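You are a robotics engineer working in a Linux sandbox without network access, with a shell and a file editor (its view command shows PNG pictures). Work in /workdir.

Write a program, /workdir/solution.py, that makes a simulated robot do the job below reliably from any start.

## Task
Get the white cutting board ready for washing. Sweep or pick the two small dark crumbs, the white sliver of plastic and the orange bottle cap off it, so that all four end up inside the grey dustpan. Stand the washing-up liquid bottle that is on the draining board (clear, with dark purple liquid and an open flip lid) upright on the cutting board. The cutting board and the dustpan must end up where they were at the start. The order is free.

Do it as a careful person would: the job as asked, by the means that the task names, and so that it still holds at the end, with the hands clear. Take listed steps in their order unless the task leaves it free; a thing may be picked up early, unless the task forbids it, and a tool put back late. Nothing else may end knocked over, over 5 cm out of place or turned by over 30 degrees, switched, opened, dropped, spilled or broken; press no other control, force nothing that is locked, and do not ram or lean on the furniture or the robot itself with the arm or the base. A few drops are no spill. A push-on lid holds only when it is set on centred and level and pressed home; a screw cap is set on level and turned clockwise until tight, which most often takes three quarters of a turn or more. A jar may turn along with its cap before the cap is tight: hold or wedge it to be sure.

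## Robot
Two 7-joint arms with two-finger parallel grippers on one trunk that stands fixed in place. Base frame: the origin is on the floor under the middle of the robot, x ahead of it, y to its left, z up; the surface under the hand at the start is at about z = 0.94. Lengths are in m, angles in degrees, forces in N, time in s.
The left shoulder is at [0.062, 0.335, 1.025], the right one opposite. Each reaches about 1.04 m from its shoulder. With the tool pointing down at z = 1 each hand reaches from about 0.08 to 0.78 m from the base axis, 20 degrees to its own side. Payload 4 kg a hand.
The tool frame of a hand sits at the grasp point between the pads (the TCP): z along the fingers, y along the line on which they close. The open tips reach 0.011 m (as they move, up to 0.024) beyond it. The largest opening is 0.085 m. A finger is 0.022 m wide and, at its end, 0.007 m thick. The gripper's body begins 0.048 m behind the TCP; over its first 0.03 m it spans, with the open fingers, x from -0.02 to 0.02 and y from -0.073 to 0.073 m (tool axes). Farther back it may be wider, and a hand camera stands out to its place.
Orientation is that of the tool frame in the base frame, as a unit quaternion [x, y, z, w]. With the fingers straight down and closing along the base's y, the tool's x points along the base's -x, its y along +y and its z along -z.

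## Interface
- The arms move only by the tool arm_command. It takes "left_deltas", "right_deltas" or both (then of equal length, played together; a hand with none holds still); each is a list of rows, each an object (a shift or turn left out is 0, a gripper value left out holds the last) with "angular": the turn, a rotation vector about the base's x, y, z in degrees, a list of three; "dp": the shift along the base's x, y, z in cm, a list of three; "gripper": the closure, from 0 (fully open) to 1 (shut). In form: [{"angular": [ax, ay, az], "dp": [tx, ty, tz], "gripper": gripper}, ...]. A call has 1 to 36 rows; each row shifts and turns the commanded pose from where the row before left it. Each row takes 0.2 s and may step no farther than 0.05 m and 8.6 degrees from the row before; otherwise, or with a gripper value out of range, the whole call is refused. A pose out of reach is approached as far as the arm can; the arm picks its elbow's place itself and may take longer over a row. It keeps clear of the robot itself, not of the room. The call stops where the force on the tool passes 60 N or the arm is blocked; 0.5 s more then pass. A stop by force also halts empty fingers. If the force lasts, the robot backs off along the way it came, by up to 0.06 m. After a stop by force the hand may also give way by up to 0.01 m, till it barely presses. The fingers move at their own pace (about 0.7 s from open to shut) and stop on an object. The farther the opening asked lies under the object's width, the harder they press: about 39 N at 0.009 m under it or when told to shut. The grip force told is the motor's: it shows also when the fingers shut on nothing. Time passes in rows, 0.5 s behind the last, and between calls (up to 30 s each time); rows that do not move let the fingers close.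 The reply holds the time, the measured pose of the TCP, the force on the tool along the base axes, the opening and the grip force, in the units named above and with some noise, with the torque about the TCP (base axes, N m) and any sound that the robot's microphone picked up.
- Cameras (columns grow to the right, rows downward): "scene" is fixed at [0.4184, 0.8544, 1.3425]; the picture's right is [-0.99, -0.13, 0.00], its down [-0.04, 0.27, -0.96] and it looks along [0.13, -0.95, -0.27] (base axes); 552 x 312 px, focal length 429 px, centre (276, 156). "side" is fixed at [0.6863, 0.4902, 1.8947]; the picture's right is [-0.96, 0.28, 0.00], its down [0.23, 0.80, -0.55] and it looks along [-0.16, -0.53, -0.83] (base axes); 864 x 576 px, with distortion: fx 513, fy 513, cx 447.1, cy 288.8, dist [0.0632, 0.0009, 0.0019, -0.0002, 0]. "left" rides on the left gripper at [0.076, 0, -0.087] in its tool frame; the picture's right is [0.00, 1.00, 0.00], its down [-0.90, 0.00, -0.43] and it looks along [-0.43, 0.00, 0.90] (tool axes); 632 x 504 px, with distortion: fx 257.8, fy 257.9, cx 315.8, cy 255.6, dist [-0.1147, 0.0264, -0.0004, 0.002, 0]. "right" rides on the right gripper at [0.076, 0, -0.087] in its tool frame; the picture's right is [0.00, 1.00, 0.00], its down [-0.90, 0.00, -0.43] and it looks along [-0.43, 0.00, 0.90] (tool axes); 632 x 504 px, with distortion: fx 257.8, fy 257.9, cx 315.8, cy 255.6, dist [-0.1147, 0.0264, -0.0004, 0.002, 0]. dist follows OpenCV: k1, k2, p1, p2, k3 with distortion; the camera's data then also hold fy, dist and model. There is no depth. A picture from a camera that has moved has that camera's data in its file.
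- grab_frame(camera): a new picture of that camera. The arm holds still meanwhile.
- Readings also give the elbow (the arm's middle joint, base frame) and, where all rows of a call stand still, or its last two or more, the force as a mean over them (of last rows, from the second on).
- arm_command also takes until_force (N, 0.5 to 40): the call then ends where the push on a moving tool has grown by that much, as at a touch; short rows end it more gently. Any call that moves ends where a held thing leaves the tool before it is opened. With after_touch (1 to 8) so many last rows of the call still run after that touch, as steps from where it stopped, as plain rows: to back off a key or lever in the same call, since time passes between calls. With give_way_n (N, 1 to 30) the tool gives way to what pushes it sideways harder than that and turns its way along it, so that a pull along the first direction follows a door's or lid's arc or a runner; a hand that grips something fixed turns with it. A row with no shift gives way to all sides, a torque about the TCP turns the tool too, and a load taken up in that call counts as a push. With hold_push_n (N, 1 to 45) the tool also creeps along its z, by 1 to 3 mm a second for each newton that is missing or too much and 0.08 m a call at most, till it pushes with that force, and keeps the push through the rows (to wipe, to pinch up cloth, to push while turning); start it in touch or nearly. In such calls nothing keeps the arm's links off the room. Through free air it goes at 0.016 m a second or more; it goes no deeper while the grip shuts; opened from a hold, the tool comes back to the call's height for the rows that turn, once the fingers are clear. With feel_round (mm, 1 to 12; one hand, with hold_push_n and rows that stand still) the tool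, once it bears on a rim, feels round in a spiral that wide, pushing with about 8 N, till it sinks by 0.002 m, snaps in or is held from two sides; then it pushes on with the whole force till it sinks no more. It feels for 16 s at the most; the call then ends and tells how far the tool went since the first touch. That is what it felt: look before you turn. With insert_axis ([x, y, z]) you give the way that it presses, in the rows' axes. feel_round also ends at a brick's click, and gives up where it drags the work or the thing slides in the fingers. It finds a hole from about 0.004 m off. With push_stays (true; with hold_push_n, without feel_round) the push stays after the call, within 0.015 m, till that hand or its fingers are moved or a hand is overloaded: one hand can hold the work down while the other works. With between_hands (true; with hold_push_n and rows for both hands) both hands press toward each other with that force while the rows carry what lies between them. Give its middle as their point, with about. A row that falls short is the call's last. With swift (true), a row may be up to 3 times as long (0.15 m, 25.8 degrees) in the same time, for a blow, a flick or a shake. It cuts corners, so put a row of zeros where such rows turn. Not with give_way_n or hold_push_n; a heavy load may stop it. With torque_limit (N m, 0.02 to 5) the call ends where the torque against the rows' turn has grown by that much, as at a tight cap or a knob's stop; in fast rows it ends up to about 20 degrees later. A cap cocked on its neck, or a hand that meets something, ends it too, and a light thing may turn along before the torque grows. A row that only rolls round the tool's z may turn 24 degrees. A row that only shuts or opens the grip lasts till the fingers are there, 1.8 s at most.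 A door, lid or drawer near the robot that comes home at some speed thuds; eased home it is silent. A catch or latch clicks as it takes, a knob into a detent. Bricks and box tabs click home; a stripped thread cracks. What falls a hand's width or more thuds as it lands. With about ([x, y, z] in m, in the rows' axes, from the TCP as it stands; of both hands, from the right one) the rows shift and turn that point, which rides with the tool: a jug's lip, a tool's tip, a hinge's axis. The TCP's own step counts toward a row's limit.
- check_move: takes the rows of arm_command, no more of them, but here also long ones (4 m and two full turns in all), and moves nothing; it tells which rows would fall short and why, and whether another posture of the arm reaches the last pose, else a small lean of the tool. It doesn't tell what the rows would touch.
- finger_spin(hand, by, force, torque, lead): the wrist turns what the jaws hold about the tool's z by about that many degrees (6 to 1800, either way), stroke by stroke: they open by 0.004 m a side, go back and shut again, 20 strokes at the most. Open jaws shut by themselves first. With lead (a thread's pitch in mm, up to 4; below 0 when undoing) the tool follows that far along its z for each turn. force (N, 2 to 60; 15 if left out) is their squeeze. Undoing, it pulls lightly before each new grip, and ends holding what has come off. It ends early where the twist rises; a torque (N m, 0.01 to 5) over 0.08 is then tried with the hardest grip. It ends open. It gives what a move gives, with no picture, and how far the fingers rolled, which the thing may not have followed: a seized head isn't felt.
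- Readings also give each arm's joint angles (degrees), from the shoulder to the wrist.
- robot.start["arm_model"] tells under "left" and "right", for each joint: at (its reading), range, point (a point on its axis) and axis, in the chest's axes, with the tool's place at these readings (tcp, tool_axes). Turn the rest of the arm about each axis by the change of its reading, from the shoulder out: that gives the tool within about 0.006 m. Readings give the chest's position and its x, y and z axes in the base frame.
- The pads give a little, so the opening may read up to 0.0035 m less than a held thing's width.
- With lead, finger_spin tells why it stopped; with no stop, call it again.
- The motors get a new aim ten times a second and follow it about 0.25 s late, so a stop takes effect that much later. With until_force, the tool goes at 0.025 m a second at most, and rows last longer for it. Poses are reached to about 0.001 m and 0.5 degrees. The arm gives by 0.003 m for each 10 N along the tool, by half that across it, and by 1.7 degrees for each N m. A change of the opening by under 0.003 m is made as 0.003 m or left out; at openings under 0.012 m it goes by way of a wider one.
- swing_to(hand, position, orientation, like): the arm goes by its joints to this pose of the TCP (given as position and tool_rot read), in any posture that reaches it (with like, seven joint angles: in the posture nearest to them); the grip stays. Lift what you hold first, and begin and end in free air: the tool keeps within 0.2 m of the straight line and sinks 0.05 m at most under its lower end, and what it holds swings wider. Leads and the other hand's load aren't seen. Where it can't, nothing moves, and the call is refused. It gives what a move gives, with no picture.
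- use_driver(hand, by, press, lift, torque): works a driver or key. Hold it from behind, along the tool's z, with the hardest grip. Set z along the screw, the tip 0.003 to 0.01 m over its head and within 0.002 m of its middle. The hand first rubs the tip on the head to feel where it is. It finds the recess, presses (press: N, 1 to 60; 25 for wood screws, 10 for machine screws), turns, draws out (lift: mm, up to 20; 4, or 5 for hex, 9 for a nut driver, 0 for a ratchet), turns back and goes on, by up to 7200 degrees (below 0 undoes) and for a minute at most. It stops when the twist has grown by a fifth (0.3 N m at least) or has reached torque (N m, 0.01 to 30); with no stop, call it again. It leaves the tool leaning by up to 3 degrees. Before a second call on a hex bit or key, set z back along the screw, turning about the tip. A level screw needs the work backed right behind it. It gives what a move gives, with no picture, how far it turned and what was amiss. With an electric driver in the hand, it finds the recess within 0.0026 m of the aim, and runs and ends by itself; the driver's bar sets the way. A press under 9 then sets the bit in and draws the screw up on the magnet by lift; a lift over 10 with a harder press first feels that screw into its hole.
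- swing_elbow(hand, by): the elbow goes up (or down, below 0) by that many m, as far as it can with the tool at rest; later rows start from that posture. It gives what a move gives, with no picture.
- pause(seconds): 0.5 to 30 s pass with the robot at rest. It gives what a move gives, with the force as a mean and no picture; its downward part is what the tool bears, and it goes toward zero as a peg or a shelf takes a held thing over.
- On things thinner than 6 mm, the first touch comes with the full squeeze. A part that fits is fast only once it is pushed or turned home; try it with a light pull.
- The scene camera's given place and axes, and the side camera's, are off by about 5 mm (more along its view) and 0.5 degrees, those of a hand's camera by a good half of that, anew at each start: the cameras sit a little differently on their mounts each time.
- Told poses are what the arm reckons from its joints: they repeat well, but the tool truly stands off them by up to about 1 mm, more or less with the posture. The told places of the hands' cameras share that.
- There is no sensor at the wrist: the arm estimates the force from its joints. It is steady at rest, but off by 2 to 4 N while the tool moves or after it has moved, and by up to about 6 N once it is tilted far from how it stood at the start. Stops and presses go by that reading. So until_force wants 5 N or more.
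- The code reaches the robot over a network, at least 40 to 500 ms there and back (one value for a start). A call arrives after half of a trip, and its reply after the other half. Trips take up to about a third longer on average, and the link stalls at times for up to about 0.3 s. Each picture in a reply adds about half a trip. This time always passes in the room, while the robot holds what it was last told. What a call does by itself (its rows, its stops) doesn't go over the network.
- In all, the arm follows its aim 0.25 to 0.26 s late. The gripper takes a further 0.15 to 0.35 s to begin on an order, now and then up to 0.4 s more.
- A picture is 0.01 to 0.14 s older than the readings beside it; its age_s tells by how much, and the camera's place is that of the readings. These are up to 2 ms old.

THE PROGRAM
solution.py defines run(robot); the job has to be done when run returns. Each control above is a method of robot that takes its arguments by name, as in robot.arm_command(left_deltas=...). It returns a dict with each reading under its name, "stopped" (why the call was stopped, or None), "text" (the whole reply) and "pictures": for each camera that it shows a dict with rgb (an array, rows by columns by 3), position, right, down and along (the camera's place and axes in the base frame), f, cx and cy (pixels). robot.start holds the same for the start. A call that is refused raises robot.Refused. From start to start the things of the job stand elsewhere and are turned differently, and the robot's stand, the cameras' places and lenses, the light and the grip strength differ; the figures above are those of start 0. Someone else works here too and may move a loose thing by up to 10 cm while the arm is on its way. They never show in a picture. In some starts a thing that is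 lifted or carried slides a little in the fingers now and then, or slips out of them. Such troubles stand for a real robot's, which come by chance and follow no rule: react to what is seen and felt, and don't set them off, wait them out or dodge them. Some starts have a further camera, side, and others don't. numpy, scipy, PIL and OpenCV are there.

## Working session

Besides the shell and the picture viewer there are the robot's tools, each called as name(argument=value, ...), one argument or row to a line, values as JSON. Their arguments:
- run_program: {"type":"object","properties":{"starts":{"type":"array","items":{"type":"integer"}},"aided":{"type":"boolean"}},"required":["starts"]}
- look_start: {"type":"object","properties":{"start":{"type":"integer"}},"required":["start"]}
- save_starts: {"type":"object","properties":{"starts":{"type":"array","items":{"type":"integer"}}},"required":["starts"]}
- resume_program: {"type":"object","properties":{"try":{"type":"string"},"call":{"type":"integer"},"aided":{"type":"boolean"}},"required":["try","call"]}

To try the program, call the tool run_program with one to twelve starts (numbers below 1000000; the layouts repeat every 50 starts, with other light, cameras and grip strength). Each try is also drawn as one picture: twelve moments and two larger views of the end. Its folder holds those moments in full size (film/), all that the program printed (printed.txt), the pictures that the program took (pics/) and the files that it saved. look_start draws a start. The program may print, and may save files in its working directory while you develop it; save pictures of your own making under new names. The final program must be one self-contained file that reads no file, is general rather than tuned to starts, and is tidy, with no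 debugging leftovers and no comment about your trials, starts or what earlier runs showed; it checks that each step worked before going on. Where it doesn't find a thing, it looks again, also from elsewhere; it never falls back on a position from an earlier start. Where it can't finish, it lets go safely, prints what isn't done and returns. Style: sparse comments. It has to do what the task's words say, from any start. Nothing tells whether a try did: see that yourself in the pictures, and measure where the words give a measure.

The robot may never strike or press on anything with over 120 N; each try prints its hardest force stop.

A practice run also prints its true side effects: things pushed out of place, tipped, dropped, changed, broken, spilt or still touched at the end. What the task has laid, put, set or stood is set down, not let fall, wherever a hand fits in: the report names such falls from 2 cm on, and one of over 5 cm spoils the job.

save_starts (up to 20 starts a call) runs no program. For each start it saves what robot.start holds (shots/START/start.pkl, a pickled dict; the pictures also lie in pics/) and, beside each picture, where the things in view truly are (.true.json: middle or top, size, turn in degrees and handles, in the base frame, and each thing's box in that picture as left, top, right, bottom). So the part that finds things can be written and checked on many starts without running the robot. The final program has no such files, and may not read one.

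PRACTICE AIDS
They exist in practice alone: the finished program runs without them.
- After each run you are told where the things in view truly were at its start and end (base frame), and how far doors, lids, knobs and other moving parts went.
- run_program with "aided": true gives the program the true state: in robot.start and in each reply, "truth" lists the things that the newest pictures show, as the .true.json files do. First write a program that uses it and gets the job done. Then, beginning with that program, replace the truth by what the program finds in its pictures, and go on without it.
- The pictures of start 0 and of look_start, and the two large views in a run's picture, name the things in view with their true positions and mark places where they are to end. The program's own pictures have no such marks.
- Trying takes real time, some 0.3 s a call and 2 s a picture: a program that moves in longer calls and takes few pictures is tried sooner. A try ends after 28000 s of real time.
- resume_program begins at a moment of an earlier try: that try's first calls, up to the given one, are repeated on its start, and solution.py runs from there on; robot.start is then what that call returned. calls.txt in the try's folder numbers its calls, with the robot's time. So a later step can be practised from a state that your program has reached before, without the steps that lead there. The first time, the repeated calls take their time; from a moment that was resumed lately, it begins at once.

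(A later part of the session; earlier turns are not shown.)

```bash
cd /workdir; cat > tab.py <<'E'
import json,glob,pickle,sys,os
def things(s):
    out={}
    for f in glob.glob(f'shots/{s}/pics/*.true.json'):
        for t in json.load(open(f))['things']:
            out[(t['name'],tuple(t['centre']))]=t
    return list(out.values())
if __name__=='__main__':
  ss=sorted(int(x) for x in os.listdir('shots'))
  names=set()
  for s in ss:
    for t in things(s): names.add(t['name'])
  for n in sorted(names):
    print(n)
    for s in ss:
        for t in things(s):
            if t['name']==n: print('  ',s,t['centre'],t.get('size'),t.get('yaw'),t.get('tilt'),t.get('foot_top_z'),t.get('handles',''),t.get('now',''))
  for s in ss:
    d=pickle.load(open(f'shots/{s}/start.pkl','rb'))
    print(s,list(d['pictures']),d['left_position'],d['right_position'],d['pictures']['scene']['position'],d['pictures']['left']['rgb'].shape,d['pictures']['left']['f'],d['pictures'].get('side',{}).get('position'))
E
python3 tab.py
```

```text
crumb
   0 [0.432, 0.09, 0.954] [0.017, 0.014, 0.008] -90.0 5 [0.95, 0.959]  
   0 [0.411, 0.03, 0.954] [0.012, 0.01, 0.005] -90.0 2 [0.951, 0.957]  
   1 [0.533, 0.14, 0.954] [0.017, 0.014, 0.008] -90.0 5 [0.95, 0.959]  
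   1 [0.511, 0.08, 0.954] [0.012, 0.01, 0.005] -90.0 2 [0.951, 0.957]  
   2 [0.482, 0.09, 0.954] [0.017, 0.014, 0.008] -90.0 5 [0.95, 0.959]  
   2 [0.461, 0.03, 0.954] [0.012, 0.01, 0.005] -90.0 2 [0.951, 0.957]  
   3 [0.432, 0.09, 0.954] [0.017, 0.014, 0.008] -90.0 5 [0.95, 0.959]  
   3 [0.411, 0.03, 0.954] [0.012, 0.01, 0.005] -90.0 2 [0.951, 0.957]  
   4 [0.432, 0.09, 0.954] [0.017, 0.014, 0.008] -90.0 5 [0.95, 0.959]  
   4 [0.411, 0.03, 0.954] [0.012, 0.01, 0.005] -90.0 2 [0.951, 0.957]  
   5 [0.482, 0.09, 0.954] [0.017, 0.014, 0.008] -90.0 5 [0.95, 0.959]  
   5 [0.461, 0.03, 0.954] [0.012, 0.01, 0.005] -90.0 2 [0.951, 0.957]  
   6 [0.482, 0.04, 0.954] [0.017, 0.014, 0.008] -90.0 5 [0.95, 0.959]  
   6 [0.461, -0.02, 0.954] [0.012, 0.01, 0.005] -90.0 2 [0.951, 0.957]  
   7 [0.532, 0.14, 0.954] [0.017, 0.014, 0.008] -90.0 5 [0.95, 0.959]  
   7 [0.511, 0.08, 0.954] [0.012, 0.01, 0.005] -90.0 2 [0.951, 0.957]  
   8 [0.482, 0.04, 0.954] [0.017, 0.014, 0.008] -90.0 5 [0.95, 0.959]  
   8 [0.461, -0.02, 0.954] [0.012, 0.01, 0.005] -90.0 2 [0.951, 0.957]  
   9 [0.432, 0.09, 0.954] [0.017, 0.014, 0.008] -90.0 5 [0.95, 0.959]  
   9 [0.411, 0.03, 0.954] [0.012, 0.01, 0.005] -90.0 2 [0.951, 0.957]  
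   10 [0.482, 0.09, 0.954] [0.017, 0.014, 0.008] -90.0 5 [0.95, 0.959]  
   10 [0.461, 0.03, 0.954] [0.012, 0.01, 0.005] -90.0 2 [0.951, 0.957]  
   11 [0.532, 0.04, 0.954] [0.017, 0.014, 0.008] -90.0 5 [0.95, 0.959]  
   11 [0.511, -0.02, 0.954] [0.012, 0.01, 0.005] -90.0 2 [0.951, 0.957]  
   12 [0.482, 0.09, 0.954] [0.017, 0.014, 0.008] -90.0 5 [0.95, 0.959]  
   12 [0.461, 0.03, 0.954] [0.012, 0.01, 0.005] -90.0 2 [0.951, 0.957]  
   13 [0.483, 0.14, 0.954] [0.017, 0.014, 0.008] -90.0 5 [0.95, 0.959]  
   13 [0.461, 0.08, 0.954] [0.012, 0.01, 0.005] -90.0 2 [0.951, 0.957]  
   14 [0.482, 0.09, 0.954] [0.017, 0.014, 0.008] -90.0 5 [0.95, 0.959]  
   14 [0.461, 0.03, 0.954] [0.012, 0.01, 0.005] -90.0 2 [0.951, 0.957]  
   15 [0.482, 0.04, 0.954] [0.017, 0.014, 0.008] -90.0 5 [0.95, 0.959]  
   15 [0.461, -0.02, 0.954] [0.012, 0.01, 0.005] -90.0 2 [0.951, 0.957]  
   16 [0.482, 0.09, 0.954] [0.017, 0.014, 0.008] -90.0 5 [0.95, 0.959]  
   16 [0.461, 0.03, 0.954] [0.012, 0.01, 0.005] -90.0 2 [0.951, 0.957]  
   17 [0.532, 0.04, 0.954] [0.017, 0.014, 0.008] -90.0 5 [0.95, 0.959]  
   17 [0.511, -0.02, 0.954] [0.012, 0.01, 0.005] -90.0 2 [0.951, 0.957]  
   18 [0.482, 0.09, 0.954] [0.017, 0.014, 0.008] -90.0 5 [0.95, 0.959]  
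   18 [0.461, 0.03, 0.954] [0.012, 0.01, 0.005] -90.0 2 [0.951, 0.957]  
   19 [0.482, 0.09, 0.954] [0.017, 0.014, 0.008] -90.0 5 [0.95, 0.959]  
   19 [0.461, 0.03, 0.954] [0.012, 0.01, 0.005] -90.0 2 [0.951, 0.957]  
   20 [0.432, 0.09, 0.954] [0.017, 0.014, 0.008] -90.0 5 [0.95, 0.959]  
   20 [0.411, 0.03, 0.954] [0.012, 0.01, 0.005] -90.0 2 [0.951, 0.957]  
   21 [0.482, 0.09, 0.954] [0.017, 0.014, 0.008] -90.0 5 [0.95, 0.959]  
   21 [0.461, 0.03, 0.954] [0.012, 0.01, 0.005] -90.0 2 [0.951, 0.957]  
   22 [0.432, 0.09, 0.954] [0.017, 0.014, 0.008] -90.0 5 [0.95, 0.959]  
   22 [0.411, 0.03, 0.954] [0.012, 0.01, 0.005] -90.0 2 [0.951, 0.957]  
   23 [0.532, 0.09, 0.954] [0.017, 0.014, 0.008] -90.0 5 [0.95, 0.959]  
   23 [0.511, 0.03, 0.954] [0.012, 0.01, 0.005] -90.0 2 [0.951, 0.957]  
   24 [0.532, 0.09, 0.954] [0.017, 0.014, 0.008] -90.0 5 [0.95, 0.959]  
   24 [0.511, 0.03, 0.954] [0.012, 0.01, 0.005] -90.0 2 [0.951, 0.957]  
   25 [0.482, 0.09, 0.954] [0.017, 0.014, 0.008] -90.0 5 [0.95, 0.959]  
   25 [0.461, 0.03, 0.954] [0.012, 0.01, 0.005] -90.0 2 [0.951, 0.957]  
   26 [0.482, 0.09, 0.954] [0.017, 0.014, 0.008] -90.0 5 [0.95, 0.959]  
   26 [0.461, 0.03, 0.954] [0.012, 0.01, 0.005] -90.0 2 [0.951, 0.957]  
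   27 [0.482, 0.14, 0.954] [0.017, 0.014, 0.008] -90.0 5 [0.95, 0.959]  
   27 [0.461, 0.08, 0.954] [0.012, 0.01, 0.005] -90.0 2 [0.951, 0.957]  
   28 [0.432, 0.09, 0.954] [0.017, 0.014, 0.008] -90.0 5 [0.95, 0.959]  
   28 [0.411, 0.03, 0.954] [0.012, 0.01, 0.005] -90.0 2 [0.951, 0.957]  
   29 [0.532, 0.09, 0.954] [0.017, 0.014, 0.008] -90.0 5 [0.95, 0.959]  
   29 [0.511, 0.03, 0.954] [0.012, 0.01, 0.005] -90.0 2 [0.951, 0.957]  
dustpan
   0 [0.544, -0.342, 0.972] [0.343, 0.245, 0.064] -38.0 0 [0.94, 1.004] [[0.45, -0.269, 0.989]] 
   1 [0.552, -0.321, 0.972] [0.343, 0.245, 0.064] 3.0 0 [0.94, 1.004] [[0.434, -0.328, 0.989]] 
   2 [0.643, -0.394, 0.972] [0.343, 0.245, 0.064] 22.0 0 [0.94, 1.004] [[0.533, -0.438, 0.989]] 
   3 [0.639, -0.343, 0.972] [0.343, 0.245, 0.064] -101.0 0 [0.94, 1.004] [[0.66, -0.227, 0.989]] 
   4 [0.63, -0.372, 0.972] [0.343, 0.245, 0.064] 121.0 0 [0.94, 1.004] [[0.691, -0.473, 0.989]] 
   5 [0.683, -0.381, 0.972] [0.343, 0.245, 0.064] 92.0 0 [0.94, 1.004] [[0.686, -0.5, 0.989]] 
   6 [0.533, -0.369, 0.972] [0.343, 0.245, 0.064] 84.0 0 [0.94, 1.004] [[0.52, -0.486, 0.989]] 
   7 [0.591, -0.297, 0.972] [0.343, 0.245, 0.064] 104.0 0 [0.94, 1.004] [[0.62, -0.412, 0.989]] 
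   8 [0.647, -0.438, 0.972] [0.343, 0.245, 0.064] 85.0 0 [0.94, 1.004] [[0.636, -0.556, 0.989]] 
   9 [0.564, -0.364, 0.972] [0.343, 0.245, 0.064] 74.0 0 [0.94, 1.004] [[0.533, -0.478, 0.989]] 
   10 [0.681, -0.38, 0.972] [0.343, 0.245, 0.064] 102.0 0 [0.94, 1.004] [[0.705, -0.496, 0.989]] 
   11 [0.716, -0.371, 0.972] [0.343, 0.245, 0.064] 165.0 0 [0.94, 1.004] [[0.83, -0.402, 0.989]] 
   12 [0.731, -0.371, 0.972] [0.343, 0.245, 0.064] 160.0 0 [0.94, 1.004] [[0.842, -0.412, 0.989]] 
   13 [0.668, -0.313, 0.972] [0.343, 0.245, 0.064] -155.0 0 [0.94, 1.004] [[0.775, -0.263, 0.989]] 
   14 [0.554, -0.28, 0.972] [0.343, 0.245, 0.064] 171.0 0 [0.94, 1.004] [[0.671, -0.298, 0.989]] 
   15 [0.62, -0.39, 0.972] [0.343, 0.245, 0.064] -13.0 0 [0.94, 1.004] [[0.504, -0.364, 0.989]] 
   16 [0.518, -0.344, 0.972] [0.343, 0.245, 0.064] 49.0 0 [0.94, 1.004] [[0.439, -0.433, 0.989]] 
   17 [0.544, -0.466, 0.972] [0.343, 0.245, 0.064] 2.0 0 [0.94, 1.004] [[0.426, -0.47, 0.989]] 
   18 [0.726, -0.394, 0.972] [0.343, 0.245, 0.064] 154.0 0 [0.94, 1.004] [[0.833, -0.445, 0.989]] 
   19 [0.682, -0.369, 0.972] [0.343, 0.245, 0.064] 154.0 0 [0.94, 1.004] [[0.789, -0.42, 0.989]] 
   20 [0.652, -0.406, 0.972] [0.343, 0.245, 0.064] 143.0 0 [0.94, 1.004] [[0.747, -0.478, 0.989]] 
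   21 [0.714, -0.39, 0.972] [0.343, 0.245, 0.064] 178.0 0 [0.94, 1.004] [[0.832, -0.393, 0.989]] 
   22 [0.501, -0.319, 0.972] [0.343, 0.245, 0.064] 93.0 0 [0.94, 1.004] [[0.507, -0.437, 0.989]] 
   23 [0.614, -0.361, 0.972] [0.343, 0.245, 0.064] 16.0 0 [0.94, 1.004] [[0.5, -0.393, 0.989]] 
   24 [0.61, -0.396, 0.972] [0.343, 0.245, 0.064] 176.0 0 [0.94, 1.004] [[0.728, -0.406, 0.989]] 
   25 [0.528, -0.39, 0.972] [0.343, 0.245, 0.064] 25.0 0 [0.94, 1.004] [[0.421, -0.44, 0.989]] 
   26 [0.66, -0.353, 0.972] [0.343, 0.245, 0.064] 29.0 0 [0.94, 1.004] [[0.556, -0.41, 0.989]] 
   27 [0.686, -0.296, 0.972] [0.343, 0.245, 0.064] -168.0 0 [0.94, 1.004] [[0.802, -0.271, 0.989]] 
   28 [0.629, -0.373, 0.972] [0.343, 0.245, 0.064] 109.0 0 [0.94, 1.004] [[0.668, -0.485, 0.989]] 
   29 [0.674, -0.355, 0.972] [0.343, 0.245, 0.064] -99.0 0 [0.94, 1.004] [[0.692, -0.238, 0.989]] 
plant feed bottle cap
   0 [0.51, 0.06, 0.963] [0.042, 0.041, 0.024] -90.0 0 [0.951, 0.975]  
   1 [0.61, 0.11, 0.963] [0.042, 0.041, 0.024] -90.0 0 [0.951, 0.975]  
   2 [0.56, 0.06, 0.963] [0.042, 0.041, 0.024] -90.0 0 [0.951, 0.975]  
   3 [0.51, 0.06, 0.963] [0.042, 0.041, 0.024] -90.0 0 [0.951, 0.975]  
   4 [0.51, 0.06, 0.963] [0.042, 0.041, 0.024] -90.0 0 [0.951, 0.975]  
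   5 [0.56, 0.06, 0.963] [0.042, 0.041, 0.024] -90.0 0 [0.951, 0.975]  
   6 [0.56, 0.01, 0.963] [0.042, 0.041, 0.024] -90.0 0 [0.951, 0.975]  
   7 [0.61, 0.11, 0.963] [0.042, 0.041, 0.024] -90.0 0 [0.951, 0.975]  
   8 [0.56, 0.01, 0.963] [0.042, 0.041, 0.024] -90.0 0 [0.951, 0.975]  
   9 [0.51, 0.06, 0.963] [0.042, 0.041, 0.024] -90.0 0 [0.951, 0.975]  
   10 [0.56, 0.06, 0.963] [0.042, 0.041, 0.024] -90.0 0 [0.951, 0.975]  
   11 [0.61, 0.01, 0.963] [0.042, 0.041, 0.024] -90.0 0 [0.951, 0.975]  
   12 [0.56, 0.06, 0.963] [0.042, 0.041, 0.024] -90.0 0 [0.951, 0.975]  
   13 [0.56, 0.11, 0.963] [0.042, 0.041, 0.024] -90.0 0 [0.951, 0.975]  
   14 [0.56, 0.06, 0.963] [0.042, 0.041, 0.024] -90.0 0 [0.951, 0.975]  
   15 [0.56, 0.01, 0.963] [0.042, 0.041, 0.024] -90.0 0 [0.951, 0.975]  
   16 [0.56, 0.06, 0.963] [0.042, 0.041, 0.024] -90.0 0 [0.951, 0.975]  
   17 [0.61, 0.01, 0.963] [0.042, 0.041, 0.024] -90.0 0 [0.951, 0.975]  
   18 [0.56, 0.06, 0.963] [0.042, 0.041, 0.024] -90.0 0 [0.951, 0.975]  
   19 [0.56, 0.06, 0.963] [0.042, 0.041, 0.024] -90.0 0 [0.951, 0.975]  
   20 [0.51, 0.06, 0.963] [0.042, 0.041, 0.024] -90.0 0 [0.951, 0.975]  
   21 [0.56, 0.06, 0.963] [0.042, 0.041, 0.024] -90.0 0 [0.951, 0.975]  
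   22 [0.51, 0.06, 0.963] [0.042, 0.041, 0.024] -90.0 0 [0.951, 0.975]  
   23 [0.61, 0.06, 0.963] [0.042, 0.041, 0.024] -90.0 0 [0.951, 0.975]  
   24 [0.61, 0.06, 0.963] [0.042, 0.041, 0.024] -90.0 0 [0.951, 0.975]  
   25 [0.56, 0.06, 0.963] [0.042, 0.041, 0.024] -90.0 0 [0.951, 0.975]  
   26 [0.56, 0.06, 0.963] [0.042, 0.041, 0.024] -90.0 0 [0.951, 0.975]  
   27 [0.56, 0.11, 0.963] [0.042, 0.041, 0.024] -90.0 0 [0.951, 0.975]  
   28 [0.51, 0.06, 0.963] [0.042, 0.041, 0.024] -90.0 0 [0.951, 0.975]  
   29 [0.61, 0.06, 0.963] [0.042, 0.041, 0.024] -90.0 0 [0.951, 0.975]  
plastic board
   0 [0.45, 0.03, 0.945] [0.3, 0.22, 0.011] -90.0 0 [0.94, 0.951]  
   1 [0.55, 0.08, 0.945] [0.3, 0.22, 0.011] -90.0 0 [0.94, 0.951]  
   2 [0.5, 0.03, 0.945] [0.3, 0.22, 0.011] -90.0 0 [0.94, 0.951]  
   3 [0.45, 0.03, 0.945] [0.3, 0.22, 0.011] -90.0 0 [0.94, 0.951]  
   4 [0.45, 0.03, 0.945] [0.3, 0.22, 0.011] -90.0 0 [0.94, 0.951]  
   5 [0.5, 0.03, 0.945] [0.3, 0.22, 0.011] -90.0 0 [0.94, 0.951]  
   6 [0.5, -0.02, 0.945] [0.3, 0.22, 0.011] -90.0 0 [0.94, 0.951]  
   7 [0.55, 0.08, 0.945] [0.3, 0.22, 0.011] -90.0 0 [0.94, 0.951]  
   8 [0.5, -0.02, 0.945] [0.3, 0.22, 0.011] -90.0 0 [0.94, 0.951]  
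   9 [0.45, 0.03, 0.945] [0.3, 0.22, 0.011] -90.0 0 [0.94, 0.951]  
   10 [0.5, 0.03, 0.945] [0.3, 0.22, 0.011] -90.0 0 [0.94, 0.951]  
   11 [0.55, -0.02, 0.945] [0.3, 0.22, 0.011] -90.0 0 [0.94, 0.951]  
   12 [0.5, 0.03, 0.945] [0.3, 0.22, 0.011] -90.0 0 [0.94, 0.951]  
   13 [0.5, 0.08, 0.945] [0.3, 0.22, 0.011] -90.0 0 [0.94, 0.951]  
   14 [0.5, 0.03, 0.945] [0.3, 0.22, 0.011] -90.0 0 [0.94, 0.951]  
   15 [0.5, -0.02, 0.945] [0.3, 0.22, 0.011] -90.0 0 [0.94, 0.951]  
   16 [0.5, 0.03, 0.945] [0.3, 0.22, 0.011] -90.0 0 [0.94, 0.951]  
   17 [0.55, -0.02, 0.945] [0.3, 0.22, 0.011] -90.0 0 [0.94, 0.951]  
   18 [0.5, 0.03, 0.945] [0.3, 0.22, 0.011] -90.0 0 [0.94, 0.951]  
   19 [0.5, 0.03, 0.945] [0.3, 0.22, 0.011] -90.0 0 [0.94, 0.951]  
   20 [0.45, 0.03, 0.945] [0.3, 0.22, 0.011] -90.0 0 [0.94, 0.951]  
   21 [0.5, 0.03, 0.945] [0.3, 0.22, 0.011] -90.0 0 [0.94, 0.951]  
   22 [0.45, 0.03, 0.945] [0.3, 0.22, 0.011] -90.0 0 [0.94, 0.951]  
   23 [0.55, 0.03, 0.945] [0.3, 0.22, 0.011] -90.0 0 [0.94, 0.951]  
   24 [0.55, 0.03, 0.945] [0.3, 0.22, 0.011] -90.0 0 [0.94, 0.951]  
   25 [0.5, 0.03, 0.945] [0.3, 0.22, 0.011] -90.0 0 [0.94, 0.951]  
   26 [0.5, 0.03, 0.945] [0.3, 0.22, 0.011] -90.0 0 [0.94, 0.951]  
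   27 [0.5, 0.08, 0.945] [0.3, 0.22, 0.011] -90.0 0 [0.94, 0.951]  
   28 [0.45, 0.03, 0.945] [0.3, 0.22, 0.011] -90.0 0 [0.94, 0.951]  
   29 [0.55, 0.03, 0.945] [0.3, 0.22, 0.011] -90.0 0 [0.94, 0.951]  
plastic scrap
   0 [0.419, -0.05, 0.955] [0.061, 0.025, 0.009] -90.0 0 [0.951, 0.96]  
   1 [0.52, 0.0, 0.955] [0.061, 0.025, 0.009] -90.0 0 [0.951, 0.96]  
   2 [0.469, -0.05, 0.955] [0.061, 0.025, 0.009] -90.0 0 [0.951, 0.96]  
   3 [0.419, -0.05, 0.955] [0.061, 0.025, 0.009] -90.0 0 [0.951, 0.96]  
   4 [0.419, -0.05, 0.955] [0.061, 0.025, 0.009] -90.0 0 [0.951, 0.96]  
   5 [0.469, -0.05, 0.955] [0.061, 0.025, 0.009] -90.0 0 [0.951, 0.96]  
   6 [0.469, -0.1, 0.955] [0.061, 0.025, 0.009] -90.0 0 [0.951, 0.96]  
   7 [0.519, 0.0, 0.955] [0.061, 0.025, 0.009] -90.0 0 [0.951, 0.96]  
   8 [0.469, -0.1, 0.955] [0.061, 0.025, 0.009] -90.0 0 [0.951, 0.96]  
   9 [0.419, -0.05, 0.955] [0.061, 0.025, 0.009] -90.0 0 [0.951, 0.96]  
   10 [0.469, -0.05, 0.955] [0.061, 0.025, 0.009] -90.0 0 [0.951, 0.96]  
   11 [0.519, -0.1, 0.955] [0.061, 0.025, 0.009] -90.0 0 [0.951, 0.96]  
   12 [0.469, -0.05, 0.955] [0.061, 0.025, 0.009] -90.0 0 [0.951, 0.96]  
   13 [0.47, 0.0, 0.955] [0.061, 0.025, 0.009] -90.0 0 [0.951, 0.96]  
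   14 [0.469, -0.05, 0.955] [0.061, 0.025, 0.009] -90.0 0 [0.951, 0.96]  
   15 [0.469, -0.1, 0.955] [0.061, 0.025, 0.009] -90.0 0 [0.951, 0.96]  
   16 [0.469, -0.05, 0.955] [0.061, 0.025, 0.009] -90.0 0 [0.951, 0.96]  
   17 [0.519, -0.1, 0.955] [0.061, 0.025, 0.009] -90.0 0 [0.951, 0.96]  
   18 [0.469, -0.05, 0.955] [0.061, 0.025, 0.009] -90.0 0 [0.951, 0.96]  
   19 [0.469, -0.05, 0.955] [0.061, 0.025, 0.009] -90.0 0 [0.951, 0.96]  
   20 [0.419, -0.05, 0.955] [0.061, 0.025, 0.009] -90.0 0 [0.951, 0.96]  
   21 [0.469, -0.05, 0.955] [0.061, 0.025, 0.009] -90.0 0 [0.951, 0.96]  
   22 [0.419, -0.05, 0.955] [0.061, 0.025, 0.009] -90.0 0 [0.951, 0.96]  
   23 [0.519, -0.05, 0.955] [0.061, 0.025, 0.009] -90.0 0 [0.951, 0.96]  
   24 [0.519, -0.05, 0.955] [0.061, 0.025, 0.009] -90.0 0 [0.951, 0.96]  
   25 [0.469, -0.05, 0.955] [0.061, 0.025, 0.009] -90.0 0 [0.951, 0.96]  
   26 [0.469, -0.05, 0.955] [0.061, 0.025, 0.009] -90.0 0 [0.951, 0.96]  
   27 [0.469, 0.0, 0.955] [0.061, 0.025, 0.009] -90.0 0 [0.951, 0.96]  
   28 [0.419, -0.05, 0.955] [0.061, 0.025, 0.009] -90.0 0 [0.951, 0.96]  
   29 [0.519, -0.05, 0.955] [0.061, 0.025, 0.009] -90.0 0 [0.951, 0.96]  
sponge
   0 [0.66, 0.03, 0.956] None None None None  
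   2 [0.71, 0.03, 0.956] None None None None  
   3 [0.66, 0.03, 0.956] None None None None  
   4 [0.66, 0.03, 0.956] None None None None  
   5 [0.71, 0.03, 0.956] None None None None  
   6 [0.71, -0.02, 0.956] None None None None  
   9 [0.66, 0.03, 0.956] None None None None  
   12 [0.71, 0.03, 0.956] None None None None  
   14 [0.71, 0.03, 0.956] None None None None  
   18 [0.71, 0.03, 0.956] None None None None  
   20 [0.66, 0.03, 0.956] None None None None  
   22 [0.66, 0.03, 0.956] None None None None  
   28 [0.66, 0.03, 0.956] None None None None  
washing-up liquid bottle
   0 [0.76, 0.306, 1.041] [0.067, 0.044, 0.203] -161.0 0 [0.94, 1.143]  
   1 [0.716, 0.248, 1.041] [0.067, 0.044, 0.203] 64.0 0 [0.94, 1.143]  
   2 [0.688, 0.196, 1.041] [0.067, 0.044, 0.203] 5.0 0 [0.94, 1.143]  
   3 [0.641, 0.294, 1.041] [0.067, 0.044, 0.203] -77.0 0 [0.94, 1.143]  
   4 [0.753, 0.243, 1.041] [0.067, 0.044, 0.203] 118.0 0 [0.94, 1.143]  
   5 [0.382, 0.318, 1.041] [0.067, 0.044, 0.203] -66.0 0 [0.94, 1.143]  
   6 [0.63, 0.199, 1.041] [0.067, 0.044, 0.203] -32.0 0 [0.94, 1.143]  
   7 [0.815, 0.275, 1.041] [0.067, 0.044, 0.203] -10.0 0 [0.94, 1.143]  
   8 [0.581, 0.275, 1.041] [0.067, 0.044, 0.203] -52.0 0 [0.94, 1.143]  
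   9 [0.737, 0.148, 1.041] [0.067, 0.044, 0.203] -161.0 0 [0.94, 1.143]  
   10 [0.65, 0.293, 1.041] [0.067, 0.044, 0.203] -172.0 0 [0.94, 1.143]  
   11 [0.802, 0.171, 1.041] [0.067, 0.044, 0.203] -92.0 0 [0.94, 1.143]  
   12 [0.601, 0.244, 1.041] [0.067, 0.044, 0.203] -16.0 0 [0.94, 1.143]  
   13 [0.732, 0.317, 1.041] [0.067, 0.044, 0.203] 151.0 0 [0.94, 1.143]  
   14 [0.854, 0.218, 1.041] [0.067, 0.044, 0.203] 20.0 0 [0.94, 1.143]  
   15 [0.664, 0.248, 1.041] [0.067, 0.044, 0.203] 71.0 0 [0.94, 1.143]  
   16 [0.69, 0.252, 1.041] [0.067, 0.044, 0.203] -160.0 0 [0.94, 1.143]  
   17 [0.765, 0.237, 1.041] [0.067, 0.044, 0.203] 43.0 0 [0.94, 1.143]  
   18 [0.816, 0.189, 1.041] [0.067, 0.044, 0.203] -148.0 0 [0.94, 1.143]  
   19 [0.457, 0.253, 1.041] [0.067, 0.044, 0.203] -48.0 0 [0.94, 1.143]  
   20 [0.745, 0.264, 1.041] [0.067, 0.044, 0.203] 0.0 0 [0.94, 1.143]  
   21 [0.436, 0.323, 1.041] [0.067, 0.044, 0.203] -101.0 0 [0.94, 1.143]  
   22 [0.618, 0.153, 1.041] [0.067, 0.044, 0.203] -165.0 0 [0.94, 1.143]  
   23 [0.715, 0.196, 1.041] [0.067, 0.044, 0.203] 16.0 0 [0.94, 1.143]  
   24 [0.752, 0.316, 1.041] [0.067, 0.044, 0.203] 38.0 0 [0.94, 1.143]  
   25 [0.693, 0.34, 1.041] [0.067, 0.044, 0.203] -74.0 0 [0.94, 1.143]  
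   26 [0.771, 0.34, 1.041] [0.067, 0.044, 0.203] -157.0 0 [0.94, 1.143]  
   27 [0.792, 0.223, 1.041] [0.067, 0.044, 0.203] 66.0 0 [0.94, 1.143]  
   28 [0.782, 0.216, 1.041] [0.067, 0.044, 0.203] -44.0 0 [0.94, 1.143]  
   29 [0.85, 0.155, 1.041] [0.067, 0.044, 0.203] 27.0 0 [0.94, 1.143]  
washing-up liquid bottle cap
   0 [0.76, 0.306, 1.143] [0.032, 0.032, 0.027] -161.0 0 [1.13, 1.157]  
   1 [0.716, 0.248, 1.143] [0.032, 0.032, 0.027] 64.0 0 [1.13, 1.157]  
   2 [0.688, 0.196, 1.143] [0.032, 0.032, 0.027] 5.0 0 [1.13, 1.157]  
   3 [0.641, 0.294, 1.143] [0.032, 0.032, 0.027] -77.0 0 [1.13, 1.157]  
   4 [0.753, 0.243, 1.143] [0.032, 0.032, 0.027] 118.0 0 [1.13, 1.157]  
   5 [0.382, 0.318, 1.143] [0.032, 0.032, 0.027] -66.0 0 [1.13, 1.157]  
   6 [0.63, 0.199, 1.143] [0.032, 0.032, 0.027] -32.0 0 [1.13, 1.157]  
   8 [0.581, 0.275, 1.143] [0.032, 0.032, 0.027] -52.0 0 [1.13, 1.157]  
   9 [0.737, 0.148, 1.143] [0.032, 0.032, 0.027] -161.0 0 [1.13, 1.157]  
   10 [0.65, 0.293, 1.143] [0.032, 0.032, 0.027] -172.0 0 [1.13, 1.157]  
   12 [0.601, 0.244, 1.143] [0.032, 0.032, 0.027] -16.0 0 [1.13, 1.157]  
   13 [0.732, 0.317, 1.143] [0.032, 0.032, 0.027] 151.0 0 [1.13, 1.157]  
   15 [0.664, 0.248, 1.143] [0.032, 0.032, 0.027] 71.0 0 [1.13, 1.157]  
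   16 [0.69, 0.252, 1.143] [0.032, 0.032, 0.027] -160.0 0 [1.13, 1.157]  
   17 [0.765, 0.237, 1.143] [0.032, 0.032, 0.027] 43.0 0 [1.13, 1.157]  
   19 [0.457, 0.253, 1.143] [0.032, 0.032, 0.027] -48.0 0 [1.13, 1.157]  
   20 [0.745, 0.264, 1.143] [0.032, 0.032, 0.027] 0.0 0 [1.13, 1.157]  
   21 [0.436, 0.323, 1.143] [0.032, 0.032, 0.027] -101.0 0 [1.13, 1.157]  
   22 [0.618, 0.153, 1.143] [0.032, 0.032, 0.027] -165.0 0 [1.13, 1.157]  
   23 [0.715, 0.196, 1.143] [0.032, 0.032, 0.027] 16.0 0 [1.13, 1.157]  
   24 [0.752, 0.316, 1.143] [0.032, 0.032, 0.027] 38.0 0 [1.13, 1.157]  
   25 [0.693, 0.34, 1.143] [0.032, 0.032, 0.027] -74.0 0 [1.13, 1.157]  
washing-up liquid bottle flip lid
   0 [0.751, 0.333, 1.146] None None None None [[0.747, 0.344, 1.142]] 176.0
   1 [0.742, 0.235, 1.146] None None None None [[0.752, 0.23, 1.142]] 176.0
   2 [0.691, 0.167, 1.146] None None None None [[0.692, 0.156, 1.142]] 176.0
   3 [0.613, 0.287, 1.146] None None None None [[0.602, 0.285, 1.142]] 176.0
   5 [0.356, 0.306, 1.146] None None None None [[0.345, 0.302, 1.142]] 176.0
   6 [0.615, 0.175, 1.146] None None None None [[0.609, 0.165, 1.142]] 176.0
   8 [0.559, 0.257, 1.146] None None None None [[0.55, 0.25, 1.142]] 176.0
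   9 [0.728, 0.175, 1.146] None None None None [[0.724, 0.186, 1.142]] 176.0
   10 [0.646, 0.321, 1.146] None None None None [[0.645, 0.332, 1.142]] 176.0
   11 [0.773, 0.172, 1.146] None None None None [[0.762, 0.172, 1.142]] 176.0
   12 [0.593, 0.216, 1.146] None None None None [[0.59, 0.205, 1.142]] 176.0
   15 [0.691, 0.238, 1.146] None None None None [[0.702, 0.235, 1.142]] 176.0
   16 [0.68, 0.279, 1.146] None None None None [[0.676, 0.289, 1.142]] 176.0
   17 [0.784, 0.216, 1.146] None None None None [[0.792, 0.208, 1.142]] 176.0
   19 [0.436, 0.234, 1.146] None None None None [[0.427, 0.226, 1.142]] 176.0
   20 [0.745, 0.235, 1.146] None None None None [[0.745, 0.224, 1.142]] 176.0
   21 [0.408, 0.328, 1.146] None None None None [[0.397, 0.33, 1.142]] 176.0
   22 [0.611, 0.181, 1.146] None None None None [[0.608, 0.192, 1.142]] 176.0
   23 [0.723, 0.168, 1.146] None None None None [[0.726, 0.158, 1.142]] 176.0
   25 [0.665, 0.332, 1.146] None None None None [[0.655, 0.329, 1.142]] 176.0
   28 [0.762, 0.195, 1.146] None None None None [[0.754, 0.187, 1.142]] 176.0
0 ['scene', 'right', 'left', 'side'] [0.3477, 0.1435, 1.1943] [0.3498, -0.1393, 1.1946] [0.4184 0.8544 1.3425] (504, 632, 3) 257.8 [0.6863 0.4902 1.8947]
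1 ['scene', 'right', 'left', 'side'] [0.3331, 0.1756, 1.1946] [0.3615, -0.1041, 1.1943] [0.3089 0.7833 1.2671] (504, 632, 3) 257.8 [0.7938 0.6125 1.6332]
2 ['scene', 'right', 'left', 'side'] [0.349, 0.1397, 1.1946] [0.3421, -0.1581, 1.2349] [0.6794 0.7346 1.443 ] (504, 632, 3) 257.8 [0.1884 1.2515 2.0364]
3 ['scene', 'right', 'left', 'side'] [0.3514, 0.1343, 1.1946] [0.3584, -0.1122, 1.2164] [0.4841 0.8487 1.4403] (504, 632, 3) 257.8 [0.7063 1.1911 2.2925]
4 ['scene', 'right', 'left', 'side'] [0.3378, 0.1659, 1.2278] [0.3579, -0.1172, 1.1944] [0.3869 0.8366 1.3017] (504, 632, 3) 257.8 [0.6711 0.4889 1.8966]
5 ['scene', 'right', 'left', 'side'] [0.3371, 0.1687, 1.1944] [0.3608, -0.1059, 1.1947] [0.5957 0.8886 1.319 ] (504, 632, 3) 257.8 [0.6482 0.507  1.9332]
6 ['scene', 'right', 'left', 'side'] [0.3659, 0.0886, 1.1943] [0.3396, -0.1622, 1.2295] [0.3384 0.6903 1.4808] (504, 632, 3) 257.8 [0.4541 0.6354 2.1328]
7 ['scene', 'right', 'left', 'side'] [0.3251, 0.1892, 1.1941] [0.3559, -0.1212, 1.1949] [0.388  0.7687 1.3589] (504, 632, 3) 257.8 [0.7697 0.6631 2.1218]
8 ['scene', 'right', 'left', 'side'] [0.3469, 0.1454, 1.1935] [0.3333, -0.1739, 1.1941] [0.3084 0.8268 1.2873] (504, 632, 3) 257.8 [0.5251 0.983  1.8865]
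9 ['scene', 'right', 'left', 'side'] [0.35, 0.1383, 1.2309] [0.3472, -0.1451, 1.2198] [0.5068 0.7005 1.3531] (504, 632, 3) 257.8 [0.0936 0.8423 1.7683]
10 ['scene', 'right', 'left', 'side'] [0.3497, 0.1383, 1.2174] [0.3386, -0.1641, 1.2151] [0.5284 0.8627 1.3185] (504, 632, 3) 257.8 [0.1461 0.9884 1.8095]
11 ['scene', 'right', 'left', 'side'] [0.3564, 0.1196, 1.1947] [0.3487, -0.1426, 1.1951] [0.2159 0.6932 1.3276] (504, 632, 3) 257.8 [0.8097 0.5023 1.7882]
12 ['scene', 'right', 'left', 'side'] [0.355, 0.1247, 1.1948] [0.3458, -0.1507, 1.2171] [0.3171 0.8143 1.3501] (504, 632, 3) 257.8 [0.5452 0.4977 1.9224]
13 ['scene', 'right', 'left', 'side'] [0.3239, 0.1904, 1.1938] [0.3554, -0.1222, 1.1945] [0.426  0.86   1.4788] (504, 632, 3) 257.8 [0.6993 0.909  2.0536]
14 ['scene', 'right', 'left', 'side'] [0.3557, 0.1219, 1.1946] [0.3614, -0.1043, 1.1948] [0.0606 0.6007 1.3816] (504, 632, 3) 257.8 [0.649  0.4518 1.8317]
15 ['scene', 'right', 'left', 'side'] [0.346, 0.1481, 1.195] [0.3201, -0.1974, 1.2399] [0.2808 0.7443 1.504 ] (504, 632, 3) 257.8 [0.531  0.7874 2.0976]
16 ['scene', 'right', 'left', 'side'] [0.3338, 0.1732, 1.2152] [0.357, -0.1183, 1.2282] [0.2667 0.7588 1.3956] (504, 632, 3) 257.8 [0.0547 1.2405 2.0512]
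17 ['scene', 'right', 'left', 'side'] [0.3531, 0.1303, 1.1948] [0.3382, -0.1654, 1.2209] [0.3605 0.7396 1.339 ] (504, 632, 3) 257.8 [0.8212 0.5337 1.7039]
18 ['scene', 'right', 'left', 'side'] [0.3395, 0.1618, 1.1948] [0.358, -0.1157, 1.1948] [0.2902 0.6952 1.5403] (504, 632, 3) 257.8 [0.6478 0.4225 1.939 ]
19 ['scene', 'right', 'left', 'side'] [0.3376, 0.165, 1.1946] [0.333, -0.1746, 1.223] [0.0621 0.7123 1.3709] (504, 632, 3) 257.8 [0.5444 1.0242 1.8453]
20 ['scene', 'right', 'left', 'side'] [0.3401, 0.1609, 1.2247] [0.3571, -0.118, 1.1946] [0.6014 0.8241 1.4234] (504, 632, 3) 257.8 [0.6396 0.7432 2.173 ]
21 ['scene', 'right', 'left', 'side'] [0.3438, 0.1523, 1.1949] [0.3453, -0.149, 1.2196] [0.5301 0.9225 1.3025] (504, 632, 3) 257.8 [0.0672 0.9641 1.8733]
22 ['scene', 'right', 'left', 'side'] [0.3394, 0.1619, 1.2194] [0.3548, -0.1255, 1.1946] [0.3341 0.6923 1.3267] (504, 632, 3) 257.8 [0.683  0.4141 1.7423]
23 ['scene', 'right', 'left', 'side'] [0.3405, 0.16, 1.1944] [0.3397, -0.1617, 1.2271] [0.633  0.7322 1.42  ] (504, 632, 3) 257.8 [0.4631 0.7811 2.015 ]
24 ['scene', 'right', 'left', 'side'] [0.33, 0.1807, 1.1946] [0.3598, -0.1077, 1.1944] [0.3056 0.7837 1.5184] (504, 632, 3) 257.8 [-0.0248  1.2775  2.039 ]
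25 ['scene', 'right', 'left', 'side'] [0.3331, 0.1757, 1.1941] [0.3458, -0.1487, 1.1945] [0.5278 0.891  1.3104] (504, 632, 3) 257.8 [0.7364 0.5979 1.8171]
26 ['scene', 'right', 'left', 'side'] [0.3341, 0.1724, 1.1945] [0.3564, -0.1215, 1.1948] [0.3909 0.8961 1.3913] (504, 632, 3) 257.8 [0.7746 0.6139 1.8529]
27 ['scene', 'right', 'left', 'side'] [0.337, 0.1678, 1.1948] [0.3559, -0.1215, 1.1942] [0.341  0.7984 1.3918] (504, 632, 3) 257.8 [0.7084 0.8558 2.014 ]
28 ['scene', 'right', 'left', 'side'] [0.3324, 0.176, 1.2205] [0.347, -0.1447, 1.1946] [0.5044 0.7984 1.3417] (504, 632, 3) 257.8 [0.3335 1.2001 2.1958]
29 ['scene', 'right', 'left', 'side'] [0.3398, 0.1617, 1.2219] [0.3487, -0.1401, 1.1944] [0.7475 0.6405 1.4935] (504, 632, 3) 257.8 [0.343  1.2193 1.9989]
```

```bash
cd /workdir; mkdir -p dev; cat > dev/mont.py <<'E'
import sys,cv2,numpy as np
def mont(files,out,cols,scale=1.0,labels=None):
    ims=[cv2.imread(f) if isinstance(f,str) else f for f in files]
    ims=[cv2.resize(i,None,fx=scale,fy=scale,interpolation=cv2.INTER_AREA if scale<1 else cv2.INTER_CUBIC) for i in ims]
    h=max(i.shape[0] for i in ims); w=max(i.shape[1] for i in ims)
    rows=(len(ims)+cols-1)//cols
    M=np.zeros((rows*h,cols*w,3),np.uint8)
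    for k,i in enumerate(ims):
        r,c=divmod(k,cols)
        M[r*h:r*h+i.shape[0],c*w:c*w+i.shape[1]]=i
        if labels: cv2.putText(M,str(labels[k]),(c*w+4,r*h+16),0,0.55,(0,255,255),2)
    cv2.imwrite(out,M)
if __name__=='__main__':
    out,cols,scale=sys.argv[1],int(sys.argv[2]),float(sys.argv[3])
    fs=sys.argv[4:]
    mont(fs,out,cols,scale,[f[-24:] for f in fs])
E
python3 dev/mont.py dev/m1.png 3 1 shots/{1,2,3,5,7,11,14,19,21,24,26,29}/pics/000_scene.png
python3 dev/mont.py dev/m2.png 3 0.65 shots/{1,2,3,5,7,11,14,19,21}/pics/000_side.png
python3 dev/mont.py dev/m3.png 3 0.9 shots/{1,2,3,5,7,11,14,19,21}/pics/000_left.png
```

```text
(no output)
```

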